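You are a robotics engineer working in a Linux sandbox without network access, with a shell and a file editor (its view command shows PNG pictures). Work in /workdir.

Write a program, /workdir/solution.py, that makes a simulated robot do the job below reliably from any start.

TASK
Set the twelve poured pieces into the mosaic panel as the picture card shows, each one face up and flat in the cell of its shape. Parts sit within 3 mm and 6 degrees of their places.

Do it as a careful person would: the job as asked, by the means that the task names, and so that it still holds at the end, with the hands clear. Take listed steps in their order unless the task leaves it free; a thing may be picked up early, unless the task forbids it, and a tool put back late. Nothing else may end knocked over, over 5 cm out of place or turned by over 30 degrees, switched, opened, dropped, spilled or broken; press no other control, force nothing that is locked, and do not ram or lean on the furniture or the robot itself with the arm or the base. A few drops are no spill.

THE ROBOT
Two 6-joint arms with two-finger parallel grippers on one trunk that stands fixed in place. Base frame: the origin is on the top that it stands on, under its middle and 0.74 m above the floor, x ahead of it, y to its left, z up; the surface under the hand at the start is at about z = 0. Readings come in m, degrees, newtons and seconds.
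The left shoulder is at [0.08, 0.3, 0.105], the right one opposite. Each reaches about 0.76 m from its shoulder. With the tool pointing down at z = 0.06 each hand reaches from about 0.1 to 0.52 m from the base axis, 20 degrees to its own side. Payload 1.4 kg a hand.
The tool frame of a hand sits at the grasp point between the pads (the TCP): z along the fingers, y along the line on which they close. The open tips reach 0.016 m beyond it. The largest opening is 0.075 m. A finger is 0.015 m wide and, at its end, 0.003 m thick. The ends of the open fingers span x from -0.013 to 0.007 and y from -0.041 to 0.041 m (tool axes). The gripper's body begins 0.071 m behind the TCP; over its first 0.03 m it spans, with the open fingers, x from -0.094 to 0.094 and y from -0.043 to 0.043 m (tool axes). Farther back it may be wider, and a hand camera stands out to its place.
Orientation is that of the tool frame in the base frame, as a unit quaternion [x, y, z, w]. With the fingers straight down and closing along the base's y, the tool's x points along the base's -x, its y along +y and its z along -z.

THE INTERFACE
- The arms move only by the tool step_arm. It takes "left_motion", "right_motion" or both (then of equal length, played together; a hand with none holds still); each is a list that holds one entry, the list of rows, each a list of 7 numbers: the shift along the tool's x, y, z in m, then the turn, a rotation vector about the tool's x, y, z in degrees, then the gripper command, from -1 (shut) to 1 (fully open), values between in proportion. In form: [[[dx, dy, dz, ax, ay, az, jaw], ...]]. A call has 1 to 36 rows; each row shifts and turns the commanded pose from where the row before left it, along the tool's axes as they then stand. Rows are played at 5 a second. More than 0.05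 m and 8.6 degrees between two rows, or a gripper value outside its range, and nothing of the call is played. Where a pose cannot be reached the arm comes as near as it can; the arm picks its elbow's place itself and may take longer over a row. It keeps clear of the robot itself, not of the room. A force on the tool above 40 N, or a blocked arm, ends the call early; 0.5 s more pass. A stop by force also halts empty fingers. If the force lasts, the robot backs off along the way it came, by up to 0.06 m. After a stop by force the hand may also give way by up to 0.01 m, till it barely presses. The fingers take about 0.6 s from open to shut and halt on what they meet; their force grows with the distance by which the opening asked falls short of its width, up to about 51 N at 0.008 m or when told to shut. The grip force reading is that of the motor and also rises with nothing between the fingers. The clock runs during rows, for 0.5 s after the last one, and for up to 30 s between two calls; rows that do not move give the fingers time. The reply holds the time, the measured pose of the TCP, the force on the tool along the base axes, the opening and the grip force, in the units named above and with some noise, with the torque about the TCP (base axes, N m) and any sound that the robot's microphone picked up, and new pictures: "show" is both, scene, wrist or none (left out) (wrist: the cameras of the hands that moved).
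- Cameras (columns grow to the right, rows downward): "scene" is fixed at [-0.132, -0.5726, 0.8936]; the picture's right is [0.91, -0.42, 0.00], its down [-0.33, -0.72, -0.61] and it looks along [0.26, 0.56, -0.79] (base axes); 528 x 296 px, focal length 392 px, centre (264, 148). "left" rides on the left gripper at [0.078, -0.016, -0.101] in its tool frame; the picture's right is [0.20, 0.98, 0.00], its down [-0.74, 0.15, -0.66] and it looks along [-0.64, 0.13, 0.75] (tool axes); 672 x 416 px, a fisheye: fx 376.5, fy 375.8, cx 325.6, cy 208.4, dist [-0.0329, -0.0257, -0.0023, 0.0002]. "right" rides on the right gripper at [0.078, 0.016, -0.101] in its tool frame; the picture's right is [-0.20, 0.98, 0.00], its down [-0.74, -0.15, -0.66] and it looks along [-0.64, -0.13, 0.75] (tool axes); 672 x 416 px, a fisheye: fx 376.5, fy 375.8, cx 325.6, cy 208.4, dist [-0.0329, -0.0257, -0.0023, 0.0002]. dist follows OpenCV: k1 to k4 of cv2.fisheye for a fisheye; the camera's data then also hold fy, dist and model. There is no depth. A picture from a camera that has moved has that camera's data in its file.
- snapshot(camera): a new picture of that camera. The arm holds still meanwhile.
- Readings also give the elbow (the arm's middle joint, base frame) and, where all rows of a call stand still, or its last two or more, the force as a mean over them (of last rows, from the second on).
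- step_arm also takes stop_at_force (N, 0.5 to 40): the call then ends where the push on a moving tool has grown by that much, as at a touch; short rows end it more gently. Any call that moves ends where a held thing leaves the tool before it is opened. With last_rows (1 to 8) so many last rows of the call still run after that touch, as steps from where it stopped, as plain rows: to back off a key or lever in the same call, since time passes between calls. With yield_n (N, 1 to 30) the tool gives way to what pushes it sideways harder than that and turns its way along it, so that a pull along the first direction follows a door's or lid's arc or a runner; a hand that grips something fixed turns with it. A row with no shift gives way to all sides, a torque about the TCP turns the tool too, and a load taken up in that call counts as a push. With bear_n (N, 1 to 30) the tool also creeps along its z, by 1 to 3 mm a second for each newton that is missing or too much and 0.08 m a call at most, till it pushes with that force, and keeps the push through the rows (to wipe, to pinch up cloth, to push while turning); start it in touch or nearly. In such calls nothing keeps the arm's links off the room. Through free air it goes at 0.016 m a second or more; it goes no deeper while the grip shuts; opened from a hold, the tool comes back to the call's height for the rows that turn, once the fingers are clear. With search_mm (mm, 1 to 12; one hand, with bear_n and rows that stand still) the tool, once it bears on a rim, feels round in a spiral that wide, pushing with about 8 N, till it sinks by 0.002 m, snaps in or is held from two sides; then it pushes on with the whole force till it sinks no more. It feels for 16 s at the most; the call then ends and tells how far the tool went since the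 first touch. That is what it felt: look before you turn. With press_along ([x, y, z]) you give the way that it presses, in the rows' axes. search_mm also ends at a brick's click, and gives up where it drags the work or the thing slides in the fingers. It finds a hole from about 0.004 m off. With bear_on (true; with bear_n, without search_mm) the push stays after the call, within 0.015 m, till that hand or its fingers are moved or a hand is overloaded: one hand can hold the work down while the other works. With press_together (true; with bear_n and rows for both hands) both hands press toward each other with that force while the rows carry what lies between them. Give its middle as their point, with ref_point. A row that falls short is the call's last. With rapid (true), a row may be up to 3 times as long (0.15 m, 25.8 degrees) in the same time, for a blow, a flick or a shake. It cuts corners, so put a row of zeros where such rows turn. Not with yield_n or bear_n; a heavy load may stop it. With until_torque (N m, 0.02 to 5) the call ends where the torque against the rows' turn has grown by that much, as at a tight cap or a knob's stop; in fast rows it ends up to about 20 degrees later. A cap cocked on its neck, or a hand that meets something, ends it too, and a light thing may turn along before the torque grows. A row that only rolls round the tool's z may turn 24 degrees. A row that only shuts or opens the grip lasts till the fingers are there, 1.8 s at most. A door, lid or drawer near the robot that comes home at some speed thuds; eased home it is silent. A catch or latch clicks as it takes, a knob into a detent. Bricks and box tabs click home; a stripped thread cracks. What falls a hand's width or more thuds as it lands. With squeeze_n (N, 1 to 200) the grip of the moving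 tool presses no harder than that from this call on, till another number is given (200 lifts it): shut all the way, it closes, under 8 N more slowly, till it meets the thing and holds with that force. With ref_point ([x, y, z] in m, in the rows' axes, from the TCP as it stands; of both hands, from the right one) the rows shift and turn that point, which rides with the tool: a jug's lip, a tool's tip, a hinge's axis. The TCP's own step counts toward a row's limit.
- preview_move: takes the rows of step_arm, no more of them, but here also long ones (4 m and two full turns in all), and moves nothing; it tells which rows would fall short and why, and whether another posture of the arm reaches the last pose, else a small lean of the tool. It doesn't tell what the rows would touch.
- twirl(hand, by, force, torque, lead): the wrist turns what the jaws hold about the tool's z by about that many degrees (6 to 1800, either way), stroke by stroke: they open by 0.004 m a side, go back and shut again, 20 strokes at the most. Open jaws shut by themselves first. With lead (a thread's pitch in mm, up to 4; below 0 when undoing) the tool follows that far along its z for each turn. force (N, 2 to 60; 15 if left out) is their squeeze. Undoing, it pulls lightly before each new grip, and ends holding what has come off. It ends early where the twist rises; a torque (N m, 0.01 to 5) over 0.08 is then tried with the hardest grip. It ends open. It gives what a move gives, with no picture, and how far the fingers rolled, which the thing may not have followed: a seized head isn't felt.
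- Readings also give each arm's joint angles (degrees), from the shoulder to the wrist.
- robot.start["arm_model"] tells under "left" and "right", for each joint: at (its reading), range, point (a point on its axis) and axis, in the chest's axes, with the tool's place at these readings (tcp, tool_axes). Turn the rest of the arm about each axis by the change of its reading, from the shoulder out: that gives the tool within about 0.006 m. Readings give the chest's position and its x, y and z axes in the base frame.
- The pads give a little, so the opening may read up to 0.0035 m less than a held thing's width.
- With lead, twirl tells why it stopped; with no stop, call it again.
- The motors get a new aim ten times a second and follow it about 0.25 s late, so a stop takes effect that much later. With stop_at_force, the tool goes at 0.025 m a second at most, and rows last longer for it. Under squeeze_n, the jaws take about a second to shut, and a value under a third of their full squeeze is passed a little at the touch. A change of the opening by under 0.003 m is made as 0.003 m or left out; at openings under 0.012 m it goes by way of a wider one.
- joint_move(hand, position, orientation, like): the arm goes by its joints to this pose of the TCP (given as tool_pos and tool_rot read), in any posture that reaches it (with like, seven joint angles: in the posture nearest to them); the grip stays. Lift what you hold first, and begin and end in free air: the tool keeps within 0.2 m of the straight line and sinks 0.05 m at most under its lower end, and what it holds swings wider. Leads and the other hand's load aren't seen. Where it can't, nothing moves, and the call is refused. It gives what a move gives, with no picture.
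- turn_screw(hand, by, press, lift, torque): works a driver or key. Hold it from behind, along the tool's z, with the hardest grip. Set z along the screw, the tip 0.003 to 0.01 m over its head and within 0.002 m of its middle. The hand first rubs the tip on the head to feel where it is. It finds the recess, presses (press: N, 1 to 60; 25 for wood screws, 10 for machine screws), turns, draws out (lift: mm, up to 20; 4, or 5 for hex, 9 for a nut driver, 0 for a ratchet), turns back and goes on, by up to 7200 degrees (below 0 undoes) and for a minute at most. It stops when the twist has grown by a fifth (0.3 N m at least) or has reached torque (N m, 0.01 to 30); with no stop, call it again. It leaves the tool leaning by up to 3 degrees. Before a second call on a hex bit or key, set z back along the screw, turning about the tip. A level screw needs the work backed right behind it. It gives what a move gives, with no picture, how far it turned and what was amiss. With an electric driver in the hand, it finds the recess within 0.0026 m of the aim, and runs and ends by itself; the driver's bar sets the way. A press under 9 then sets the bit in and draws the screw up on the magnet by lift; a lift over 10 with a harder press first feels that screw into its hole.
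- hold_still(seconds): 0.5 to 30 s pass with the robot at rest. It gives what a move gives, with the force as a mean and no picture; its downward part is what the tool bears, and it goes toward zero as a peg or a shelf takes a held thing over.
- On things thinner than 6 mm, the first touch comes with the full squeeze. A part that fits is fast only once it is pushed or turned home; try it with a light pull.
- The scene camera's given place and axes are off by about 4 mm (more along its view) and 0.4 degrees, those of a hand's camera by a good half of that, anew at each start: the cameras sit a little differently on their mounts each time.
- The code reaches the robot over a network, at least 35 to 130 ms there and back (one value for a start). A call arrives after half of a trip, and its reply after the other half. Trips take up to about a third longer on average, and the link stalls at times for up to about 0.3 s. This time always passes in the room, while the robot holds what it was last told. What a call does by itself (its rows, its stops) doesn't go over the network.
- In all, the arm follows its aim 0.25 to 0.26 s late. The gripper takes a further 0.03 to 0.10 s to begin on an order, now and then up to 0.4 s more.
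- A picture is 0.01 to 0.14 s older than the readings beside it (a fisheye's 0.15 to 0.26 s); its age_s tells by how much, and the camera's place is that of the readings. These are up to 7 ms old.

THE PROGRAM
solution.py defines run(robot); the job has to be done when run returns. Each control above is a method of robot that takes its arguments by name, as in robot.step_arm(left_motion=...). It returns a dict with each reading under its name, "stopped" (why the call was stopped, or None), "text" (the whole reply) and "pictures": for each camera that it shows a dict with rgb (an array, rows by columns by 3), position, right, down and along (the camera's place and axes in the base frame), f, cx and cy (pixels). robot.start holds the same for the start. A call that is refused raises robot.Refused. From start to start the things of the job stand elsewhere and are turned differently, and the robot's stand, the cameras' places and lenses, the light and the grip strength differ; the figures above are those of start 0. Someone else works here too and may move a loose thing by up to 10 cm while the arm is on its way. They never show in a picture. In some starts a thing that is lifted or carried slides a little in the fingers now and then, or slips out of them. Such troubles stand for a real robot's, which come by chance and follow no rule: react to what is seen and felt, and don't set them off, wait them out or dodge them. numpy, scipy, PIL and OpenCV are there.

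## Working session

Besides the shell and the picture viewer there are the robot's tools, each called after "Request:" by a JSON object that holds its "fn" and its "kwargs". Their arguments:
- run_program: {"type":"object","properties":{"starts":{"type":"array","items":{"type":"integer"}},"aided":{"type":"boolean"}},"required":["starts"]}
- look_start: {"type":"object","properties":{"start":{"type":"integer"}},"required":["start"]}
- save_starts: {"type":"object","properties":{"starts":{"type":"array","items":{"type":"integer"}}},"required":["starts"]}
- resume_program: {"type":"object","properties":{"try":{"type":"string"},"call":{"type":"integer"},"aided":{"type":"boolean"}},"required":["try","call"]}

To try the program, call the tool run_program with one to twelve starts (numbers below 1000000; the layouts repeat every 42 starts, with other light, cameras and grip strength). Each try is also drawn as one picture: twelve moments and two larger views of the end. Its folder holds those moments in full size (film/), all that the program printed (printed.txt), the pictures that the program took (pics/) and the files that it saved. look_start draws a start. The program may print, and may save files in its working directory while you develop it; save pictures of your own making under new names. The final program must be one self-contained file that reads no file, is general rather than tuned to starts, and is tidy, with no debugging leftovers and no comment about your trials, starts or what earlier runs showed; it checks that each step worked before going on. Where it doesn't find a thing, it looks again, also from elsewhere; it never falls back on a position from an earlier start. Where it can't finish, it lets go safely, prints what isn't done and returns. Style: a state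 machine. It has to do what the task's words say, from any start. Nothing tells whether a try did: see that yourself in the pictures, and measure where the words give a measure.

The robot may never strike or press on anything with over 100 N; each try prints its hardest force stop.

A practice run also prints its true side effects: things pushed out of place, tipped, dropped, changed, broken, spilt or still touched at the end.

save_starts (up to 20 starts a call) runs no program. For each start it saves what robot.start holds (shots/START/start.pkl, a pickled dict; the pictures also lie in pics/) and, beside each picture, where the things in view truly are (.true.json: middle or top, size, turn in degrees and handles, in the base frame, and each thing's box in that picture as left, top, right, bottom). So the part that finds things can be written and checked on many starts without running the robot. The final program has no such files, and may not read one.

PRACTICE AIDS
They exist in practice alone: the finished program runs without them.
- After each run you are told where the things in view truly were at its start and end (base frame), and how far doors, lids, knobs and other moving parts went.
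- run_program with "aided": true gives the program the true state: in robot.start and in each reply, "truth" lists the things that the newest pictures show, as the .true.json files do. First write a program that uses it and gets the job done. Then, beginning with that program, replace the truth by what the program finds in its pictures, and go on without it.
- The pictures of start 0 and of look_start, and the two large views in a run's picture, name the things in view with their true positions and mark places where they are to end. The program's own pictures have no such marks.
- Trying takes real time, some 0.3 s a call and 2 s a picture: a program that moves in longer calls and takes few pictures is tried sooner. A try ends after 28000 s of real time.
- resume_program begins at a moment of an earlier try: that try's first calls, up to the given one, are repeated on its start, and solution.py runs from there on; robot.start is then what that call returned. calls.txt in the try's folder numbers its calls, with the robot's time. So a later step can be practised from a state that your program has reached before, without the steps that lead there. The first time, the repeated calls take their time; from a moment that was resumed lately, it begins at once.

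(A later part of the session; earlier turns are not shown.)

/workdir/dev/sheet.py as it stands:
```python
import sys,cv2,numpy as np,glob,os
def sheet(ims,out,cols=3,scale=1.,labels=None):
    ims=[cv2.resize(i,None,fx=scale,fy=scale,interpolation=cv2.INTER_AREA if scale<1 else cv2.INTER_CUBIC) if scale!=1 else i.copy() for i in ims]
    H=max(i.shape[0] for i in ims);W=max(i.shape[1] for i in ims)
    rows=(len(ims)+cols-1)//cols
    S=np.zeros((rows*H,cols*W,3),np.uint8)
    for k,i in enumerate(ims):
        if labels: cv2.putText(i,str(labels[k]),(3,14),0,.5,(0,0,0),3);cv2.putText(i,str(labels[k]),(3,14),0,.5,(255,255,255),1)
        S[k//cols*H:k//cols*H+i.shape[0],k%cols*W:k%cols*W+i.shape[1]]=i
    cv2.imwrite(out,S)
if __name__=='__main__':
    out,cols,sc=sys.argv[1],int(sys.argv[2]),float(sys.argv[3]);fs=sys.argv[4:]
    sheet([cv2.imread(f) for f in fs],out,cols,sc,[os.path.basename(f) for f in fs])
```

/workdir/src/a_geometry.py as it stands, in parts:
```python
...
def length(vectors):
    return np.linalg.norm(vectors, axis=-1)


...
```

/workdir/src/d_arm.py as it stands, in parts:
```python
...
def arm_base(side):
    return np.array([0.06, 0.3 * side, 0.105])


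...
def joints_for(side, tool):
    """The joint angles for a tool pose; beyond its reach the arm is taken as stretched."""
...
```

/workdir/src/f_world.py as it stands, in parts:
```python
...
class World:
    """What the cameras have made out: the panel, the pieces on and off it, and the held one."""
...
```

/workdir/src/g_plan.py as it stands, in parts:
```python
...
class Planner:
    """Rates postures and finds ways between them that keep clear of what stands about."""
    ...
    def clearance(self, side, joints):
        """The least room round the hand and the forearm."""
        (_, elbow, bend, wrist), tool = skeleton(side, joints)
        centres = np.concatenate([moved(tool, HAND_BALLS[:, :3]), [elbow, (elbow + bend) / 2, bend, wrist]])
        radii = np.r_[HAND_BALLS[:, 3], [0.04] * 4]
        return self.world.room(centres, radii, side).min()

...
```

```bash
cd /workdir/dev; cat > t.py <<'E'
from lib import *
import re
L,N=pickle.load(open(glob.glob('../runs/010_start15/log.pkl')[0],'rb'))
w=World();p=Planner(w)
P=[n for n in N if n[1]=='probe']
print(P[3][5]);print(P[4][5]);print(L[7][2].keys())
for n in P:
    _,_,tag,side,seq,text=n
    m=re.search(r'rows? (\d+)',text);why=re.search(r'\(row \d+: ([^;]*);',text)
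    i=int(m.group(1))-1 if m else len(seq)-1;T=seq[i]
    c=arm_base(side)[:2] if tag[0]=='base' else np.zeros(2)
    print(tag,side,i if m else '-','r %.3f'%length(T[:2,3]-c),'room %.0f'%(1000*p.clearance(side,joints_for(side,T))),why.group(1)[:40] if why else '')
E
python t.py
```

```text
left hand would fall short: row 18, 19, 20, 21, 22, 23, 24, 25, 26, 27, 28, 29, 30, 31, 32, 33, 34, 35, 36 (row 18: the arm would meet the robot's body; short by 0.006 m and 0.0 degrees; no clear posture reaches the last pose from here)
left hand would fall short: row 27, 28, 29, 30, 31, 32, 33, 34, 35, 36 (row 27: the arm would meet the robot's body; short by 0.006 m and 0.0 degrees; no clear posture reaches the last pose from here)
dict_keys(['stopped', 'text', 'left hand would fall short', 'truth', 'pictures'])
('base', 0.027, 0, -110, 0) 1 21 r 0.135 room 7 the arm would meet the robot's body
('base', 0.027, 0, -110, -70) 1 14 r 0.170 room 29 the arm would meet the robot's body
('base', 0.027, 0, -80, 0) 1 23 r 0.125 room 11 the arm would meet the robot's body
('base', 0.027, 0, -80, -70) 1 17 r 0.155 room 29 the arm would meet the robot's body
('base', 0.027, 0, -55, 0) 1 26 r 0.110 room 11 the arm would meet the robot's body
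('base', 0.027, 0, -55, -70) 1 18 r 0.150 room 29 the arm would meet the robot's body
('base', 0.027, 0, -30, 0) 1 18 r 0.150 room 11 the arm would meet the robot's body
('base', 0.027, 0, -30, -70) 1 18 r 0.150 room 11 the arm would meet the robot's body
('base', 0.027, 0, 0, 0) 1 17 r 0.155 room -3 the arm would meet the robot's body
('base', 0.027, 0, 0, -70) 1 17 r 0.155 room -3 the arm would meet the robot's body
('base', 0.027, 0, 30, 0) 1 32 r 0.080 room -39 the arm would meet the robot's body
('base', 0.027, 0, 30, -70) 1 30 r 0.090 room -35 the arm would meet the robot's body
('base', 0.027, 0, 55, 0) 1 26 r 0.110 room 11 the arm would meet the robot's body
('base', 0.027, 0, 55, -70) 1 24 r 0.120 room 19 the arm would meet the robot's body
('base', 0.027, 0, 80, 0) 1 23 r 0.125 room 11 the arm would meet the robot's body
('base', 0.027, 0, 80, -70) 1 18 r 0.150 room 29 the arm would meet the robot's body
('base', 0.027, 0, 110, 0) 1 21 r 0.135 room 7 the arm would meet the robot's body
('base', 0.027, 0, 110, -70) 1 17 r 0.155 room 24 the arm would meet the robot's body
('base', 0.027, 15, -110, 0) 1 21 r 0.135 room 4 the arm would meet the robot's body
('base', 0.027, 15, -80, 0) 1 25 r 0.115 room 11 the arm would meet the robot's body
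('base', 0.027, 15, -55, 0) 1 28 r 0.100 room 2 the arm would meet the robot's body
('base', 0.027, 15, -30, 0) 1 22 r 0.130 room 11 the arm would meet the robot's body
('base', 0.027, 15, 0, 0) 1 23 r 0.125 room -4 the arm would meet the robot's body
('base', 0.027, 15, 30, 0) 1 33 r 0.075 room -35 the arm would meet the robot's body
('base', 0.027, 15, 55, 0) 1 30 r 0.090 room -6 the arm would meet the robot's body
('base', 0.027, 15, 80, 0) 1 25 r 0.115 room 11 the arm would meet the robot's body
('base', 0.027, 15, 110, 0) 1 21 r 0.135 room 4 the arm would meet the robot's body
('base', 0.027, -15, -110, 0) 1 21 r 0.135 room 4 the arm would meet the robot's body
('base', 0.027, -15, -80, 0) 1 23 r 0.125 room 3 the arm would meet the robot's body
('base', 0.027, -15, -55, 0) 1 23 r 0.125 room 15 the arm would meet the robot's body
('base', 0.027, -15, -30, 0) 1 14 r 0.170 room 17 the arm would meet the robot's body
('base', 0.027, -15, 0, 0) 1 10 r 0.190 room 9 the arm would meet the robot's body
('base', 0.027, -15, 30, 0) 1 25 r 0.115 room -22 the arm would meet the robot's body
('base', 0.027, -15, 55, 0) 1 23 r 0.125 room 15 the arm would meet the robot's body
('base', 0.027, -15, 80, 0) 1 22 r 0.130 room 8 the arm would meet the robot's body
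('base', 0.027, -15, 110, 0) 1 21 r 0.135 room 4 the arm would meet the robot's body
('base', 0.08, 0, -110, 0) 1 23 r 0.125 room -2 the arm would meet the robot's body
('base', 0.08, 0, -80, 0) 1 25 r 0.115 room 1 the arm would meet the robot's body
('base', 0.08, 0, -55, 0) 1 27 r 0.105 room 8 the arm would meet the robot's body
('base', 0.08, 0, -30, 0) 1 25 r 0.115 room 1 the arm would meet the robot's body
('base', 0.08, 0, 0, 0) 1 24 r 0.120 room 1 the arm would meet the robot's body
('base', 0.08, 0, 30, 0) 1 32 r 0.080 room 1 the arm would meet the robot's body
('base', 0.08, 0, 55, 0) 1 27 r 0.105 room 8 the arm would meet the robot's body
('base', 0.08, 0, 80, 0) 1 25 r 0.115 room 1 the arm would meet the robot's body
('base', 0.08, 0, 110, 0) 1 23 r 0.125 room -2 the arm would meet the robot's body
('base', 0.08, 15, -110, 0) 1 22 r 0.130 room -1 the arm would meet the robot's body
('base', 0.08, 15, -80, 0) 1 26 r 0.110 room 7 the arm would meet the robot's body
('base', 0.08, 15, 80, 0) 1 26 r 0.110 room 7 the arm would meet the robot's body
('base', 0.08, 15, 110, 0) 1 23 r 0.125 room -5 the arm would meet the robot's body
('base', 0.08, -15, -80, 0) 1 24 r 0.120 room -2 the arm would meet the robot's body
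('base', 0.08, -15, -55, 0) 1 25 r 0.115 room 5 the arm would meet the robot's body
('base', 0.08, -15, -30, 0) 1 19 r 0.145 room -4 the arm would meet the robot's body
('base', 0.08, -15, 0, 0) 1 16 r 0.160 room -21 the arm would meet the robot's body
('base', 0.08, -15, 30, 0) 1 30 r 0.090 room -23 the arm would meet the robot's body
('base', 0.08, -15, 55, 0) 1 25 r 0.115 room 5 the arm would meet the robot's body
('base', 0.08, -15, 80, 0) 1 24 r 0.120 room -2 the arm would meet the robot's body
('trunk', 0.027, 0, -110) 1 21 r 0.115 room -31 the arm would meet the robot's body
('trunk', 0.027, 0, -70) 1 16 r 0.140 room -21 the arm would meet the robot's body
('trunk', 0.027, 0, -35) 1 22 r 0.110 room -19 the arm would meet the robot's body
('trunk', 0.027, 0, 0) 1 24 r 0.100 room -14 the arm would meet the robot's body
('trunk', 0.027, 0, 35) 1 27 r 0.085 room -11 the arm would meet the robot's body
('trunk', 0.027, 0, 70) 1 23 r 0.105 room -22 the arm would meet the robot's body
('trunk', 0.027, 0, 110) 1 33 r 0.055 room -22 the arm would meet the robot's body
('trunk', 0.027, 40, -110) 1 20 r 0.120 room -28 the arm would meet the robot's body
('trunk', 0.027, 40, -70) 1 20 r 0.120 room -26 the arm would meet the robot's body
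('trunk', 0.027, 40, -35) 1 16 r 0.140 room -20 the arm would meet the robot's body
('trunk', 0.027, 40, 0) 1 22 r 0.110 room -31 the arm would meet the robot's body
('trunk', 0.027, 40, 35) 1 24 r 0.100 room -20 the arm would meet the robot's body
('trunk', 0.027, 40, 70) 1 26 r 0.090 room -3 the arm would meet the robot's body
('trunk', 0.027, 40, 110) 1 23 r 0.105 room -22 the arm would meet the robot's body
('trunk', 0.027, 80, -110) 1 6 r 0.150 room 25 the arm would meet the robot's body
('trunk', 0.027, 80, -70) 1 12 r 0.120 room -7 the arm would meet the robot's body
('trunk', 0.027, 80, -35) 1 8 r 0.140 room -21 the arm would meet the robot's body
('trunk', 0.027, 80, 0) 1 6 r 0.150 room -2 the arm would meet the robot's body
('trunk', 0.027, 80, 35) 1 8 r 0.140 room -21 the arm would meet the robot's body
('trunk', 0.027, 80, 70) 1 6 r 0.150 room 16 the arm would meet the robot's body
('trunk', 0.027, 80, 110) 1 6 r 0.150 room 25 the arm would meet the robot's body
('trunk', 0.08, 0, -110) 1 26 r 0.090 room -2 the arm would meet the robot's body
('trunk', 0.08, 0, -70) 1 21 r 0.115 room 2 the arm would meet the robot's body
('trunk', 0.08, 0, -35) 1 28 r 0.080 room -26 the arm would meet the robot's body
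('trunk', 0.08, 0, 35) 1 32 r 0.060 room -10 the arm would meet the robot's body
('trunk', 0.08, 0, 70) 1 27 r 0.085 room 26 the arm would meet the robot's body
('trunk', 0.08, 0, 110) 1 - r 0.045 room 1 
('trunk', 0.08, 40, -110) 1 27 r 0.085 room -24 the arm would meet the robot's body
('trunk', 0.08, 40, -70) 1 25 r 0.095 room 1 the arm would meet the robot's body
('trunk', 0.08, 40, -35) 1 22 r 0.110 room 2 the arm would meet the robot's body
('trunk', 0.08, 40, 0) 1 27 r 0.085 room -24 the arm would meet the robot's body
('trunk', 0.08, 40, 35) 1 29 r 0.075 room -26 the arm would meet the robot's body
('trunk', 0.08, 40, 70) 1 31 r 0.065 room -11 the arm would meet the robot's body
('trunk', 0.08, 40, 110) 1 26 r 0.090 room 29 the arm would meet the robot's body
('trunk', 0.08, 80, -70) 1 13 r 0.115 room 2 the arm would meet the robot's body
('trunk', 0.08, 80, -35) 1 9 r 0.135 room 2 the arm would meet the robot's body
('trunk', 0.08, 80, 0) 1 9 r 0.135 room 2 the arm would meet the robot's body
('trunk', 0.08, 80, 35) 1 12 r 0.120 room 2 the arm would meet the robot's body
('trunk', 0.08, 80, 70) 1 20 r 0.080 room -26 the arm would meet the robot's body
('trunk', 0.027, 0, -110) -1 33 r 0.055 room -22 the arm would meet the robot's body
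('trunk', 0.027, 0, -70) -1 23 r 0.105 room -22 the arm would meet the robot's body
('trunk', 0.027, 0, -35) -1 27 r 0.085 room -11 the arm would meet the robot's body
('trunk', 0.027, 0, 0) -1 24 r 0.100 room -14 the arm would meet the robot's body
('trunk', 0.027, 0, 35) -1 22 r 0.110 room -19 the arm would meet the robot's body
('trunk', 0.027, 0, 70) -1 16 r 0.140 room -21 the arm would meet the robot's body
('trunk', 0.027, 0, 110) -1 21 r 0.115 room -31 the arm would meet the robot's body
('trunk', 0.027, 40, -110) -1 23 r 0.105 room -22 the arm would meet the robot's body
('trunk', 0.027, 40, -70) -1 26 r 0.090 room -3 the arm would meet the robot's body
('trunk', 0.027, 40, -35) -1 24 r 0.100 room -20 the arm would meet the robot's body
('trunk', 0.027, 40, 0) -1 22 r 0.110 room -31 the arm would meet the robot's body
('trunk', 0.027, 40, 35) -1 16 r 0.140 room -20 the arm would meet the robot's body
('trunk', 0.027, 40, 70) -1 20 r 0.120 room -26 the arm would meet the robot's body
('trunk', 0.027, 40, 110) -1 20 r 0.120 room -28 the arm would meet the robot's body
('trunk', 0.027, 80, -110) -1 6 r 0.150 room 25 the arm would meet the robot's body
('trunk', 0.027, 80, -70) -1 6 r 0.150 room 16 the arm would meet the robot's body
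('trunk', 0.027, 80, -35) -1 8 r 0.140 room -21 the arm would meet the robot's body
('trunk', 0.027, 80, 0) -1 6 r 0.150 room -2 the arm would meet the robot's body
('trunk', 0.027, 80, 35) -1 8 r 0.140 room -21 the arm would meet the robot's body
('trunk', 0.027, 80, 70) -1 12 r 0.120 room -7 the arm would meet the robot's body
('trunk', 0.027, 80, 110) -1 6 r 0.150 room 25 the arm would meet the robot's body
('trunk', 0.08, 0, -110) -1 - r 0.045 room 1 
('trunk', 0.08, 0, -70) -1 27 r 0.085 room 26 the arm would meet the robot's body
('trunk', 0.08, 0, -35) -1 32 r 0.060 room -10 the arm would meet the robot's body
('trunk', 0.08, 0, 35) -1 28 r 0.080 room -26 the arm would meet the robot's body
('trunk', 0.08, 0, 70) -1 21 r 0.115 room 2 the arm would meet the robot's body
('trunk', 0.08, 0, 110) -1 26 r 0.090 room -2 the arm would meet the robot's body
('trunk', 0.08, 40, -110) -1 26 r 0.090 room 29 the arm would meet the robot's body
('trunk', 0.08, 40, -70) -1 31 r 0.065 room -11 the arm would meet the robot's body
('trunk', 0.08, 40, -35) -1 29 r 0.075 room -26 the arm would meet the robot's body
('trunk', 0.08, 40, 0) -1 27 r 0.085 room -24 the arm would meet the robot's body
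('trunk', 0.08, 40, 35) -1 22 r 0.110 room 2 the arm would meet the robot's body
('trunk', 0.08, 40, 70) -1 25 r 0.095 room 1 the arm would meet the robot's body
('trunk', 0.08, 40, 110) -1 26 r 0.090 room -19 the arm would meet the robot's body
('trunk', 0.08, 80, -70) -1 20 r 0.080 room -26 the arm would meet the robot's body
('trunk', 0.08, 80, -35) -1 12 r 0.120 room 2 the arm would meet the robot's body
('trunk', 0.08, 80, 0) -1 9 r 0.135 room 2 the arm would meet the robot's body
('trunk', 0.08, 80, 35) -1 9 r 0.135 room 2 the arm would meet the robot's body
('trunk', 0.08, 80, 70) -1 13 r 0.115 room 2 the arm would meet the robot's body
('other', 0.15, -90) 1 - r 0.219 room -30 
('other', 0.15, 0) 1 - r 0.186 room 10 
('other', 0.15, 90) 1 - r 0.219 room 6 
('other', 0.25, -90) 1 - r 0.277 room 64 
('other', 0.25, 90) 1 - r 0.277 room 70 
```

```bash
cd /workdir; python dev/sheet.py /tmp/a.png 2 1 runs/009_start2/pics/{074,075,078,112,120,121,123,125}_*t.png
```

```text
[ WARN:0@0.061] global loadsave.cpp:275 findDecoder imread_('runs/009_start2/pics/123_*t.png'): can't open/read file: check file path/integrity
Traceback (most recent call last):
  File "/workdir/dev/sheet.py", line 13, in <module>
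    sheet([cv2.imread(f) for f in fs],out,cols,sc,[os.path.basename(f) for f in fs])
    ~~~~~^^^^^^^^^^^^^^^^^^^^^^^^^^^^^^^^^^^^^^^^^^^^^^^^^^^^^^^^^^^^^^^^^^^^^^^^^^^
  File "/workdir/dev/sheet.py", line 3, in sheet
    ims=[cv2.resize(i,None,fx=scale,fy=scale,interpolation=cv2.INTER_AREA if scale<1 else cv2.INTER_CUBIC) if scale!=1 else i.copy() for i in ims]
                                                                                                                            ^^^^^^
AttributeError: 'NoneType' object has no attribute 'copy'
```

View /tmp/a.png

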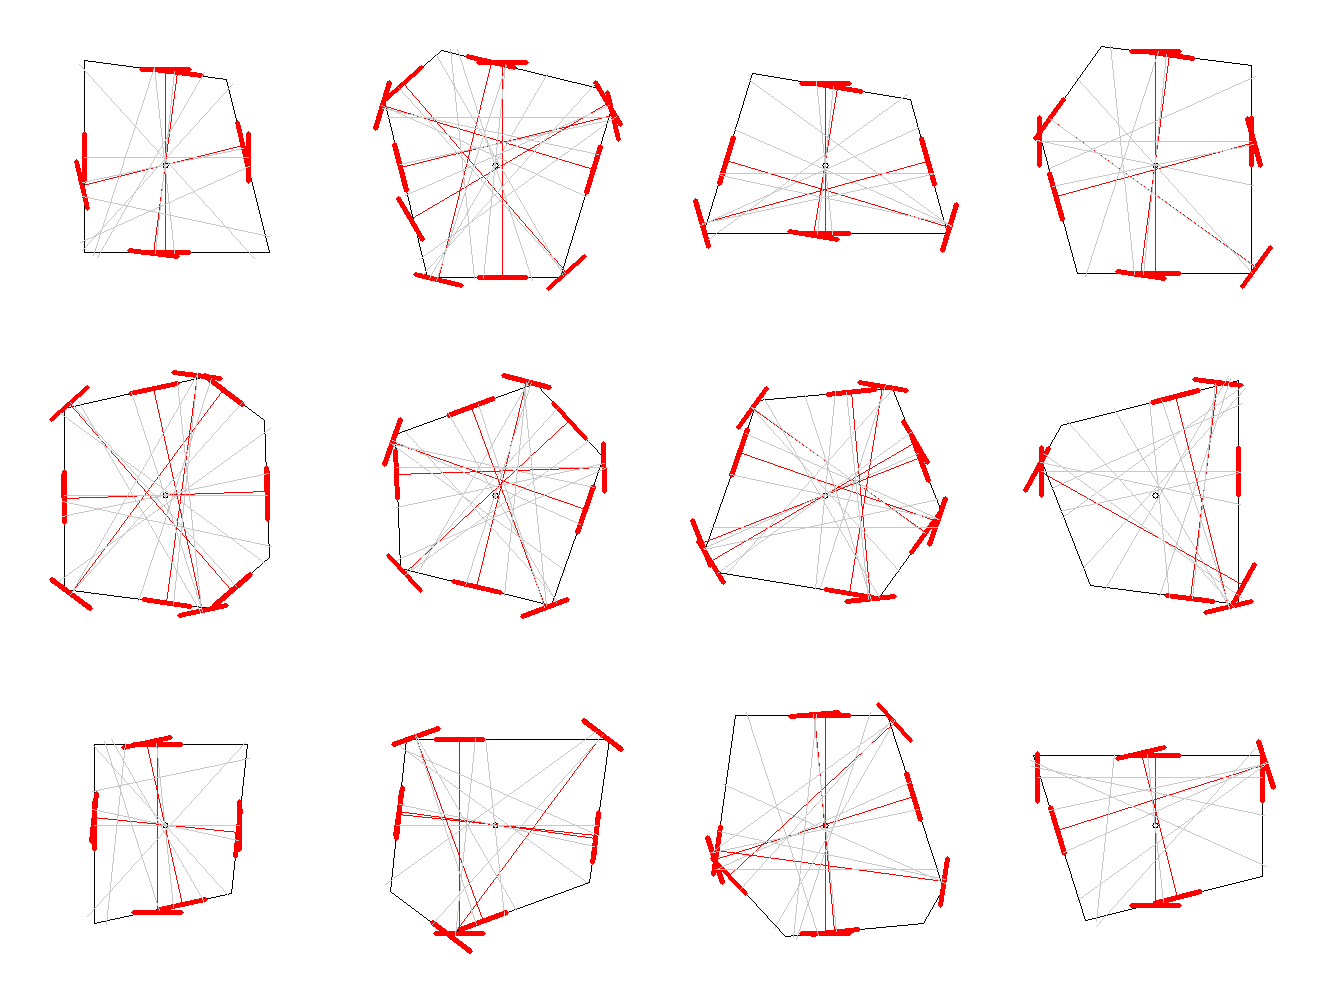

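```bash
cd /workdir; ls runs/009_start2/pics | grep png | tr '\n' ' '; tail -5 runs/009_start2/calls.txt; F=($(ls runs/009_start2/pics/*t.png)); n=${#F[@]}; python dev/sheet.py /tmp/a.png 2 1 ${F[64]} ${F[65]} ${F[68]} ${F[$((n-13))]} ${F[$((n-7))]} ${F[$((n-6))]} ${F[$((n-3))]} ${F[$((n-1))]}
```

```text
000_left.png 000_right.png 000_scene.png 002_left.png 003_left.png 005_left.png 006_left.png 008_left.png 009_left.png 013_right.png 014_right.png 016_right.png 017_right.png 019_right.png 020_right.png 023_left.png 024_left.png 025_left.png 027_left.png 028_left.png 030_left.png 031_left.png 032_left.png 034_left.png 035_left.png 037_left.png 038_left.png 039_left.png 041_left.png 042_left.png 043_left.png 045_left.png 046_left.png 048_left.png 049_left.png 050_left.png 052_left.png 053_left.png 055_left.png 056_left.png 057_left.png 059_left.png 060_left.png 061_left.png 063_left.png 064_left.png 065_left.png 066_left.png 068_left.png 069_left.png 070_left.png 072_left.png 073_left.png 074_left.png 075_left.png 077_left.png 078_left.png 079_left.png 080_left.png 081_left.png 083_left.png 084_left.png 085_left.png 087_left.png 088_left.png 089_left.png 090_left.png 091_left.png 093_left.png 094_left.png 095_left.png 096_left.png 098_left.png 099_left.png 100_left.png 101_left.png 104_right.png 105_right.png 106_right.png 107_right.png 108_right.png 110_right.png 111_right.png 112_right.png 113_right.png 114_right.png 115_right.png 117_right.png 118_right.png 119_right.png 120_right.png 121_right.png 122_right.png 124_right.png 125_right.png 126_right.png 127_right.png 128_right.png 129_right.png 131_right.png 132_right.png 133_right.png 134_right.png 135_right.png 136_right.png 138_right.png 139_right.png 140_right.png 141_right.png 142_right.png 143_right.png 144_right.png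 146_right.png 147_right.png 148_right.png 149_right.png 150_right.png 153_right.png 154_right.png 155_right.png 156_right.png 157_right.png 159_right.png 123 335.4 s step_arm
124 337.0 s step_arm
125 340.7 s step_arm
126 343.3 s step_arm
127 349.6 s step_arm
```

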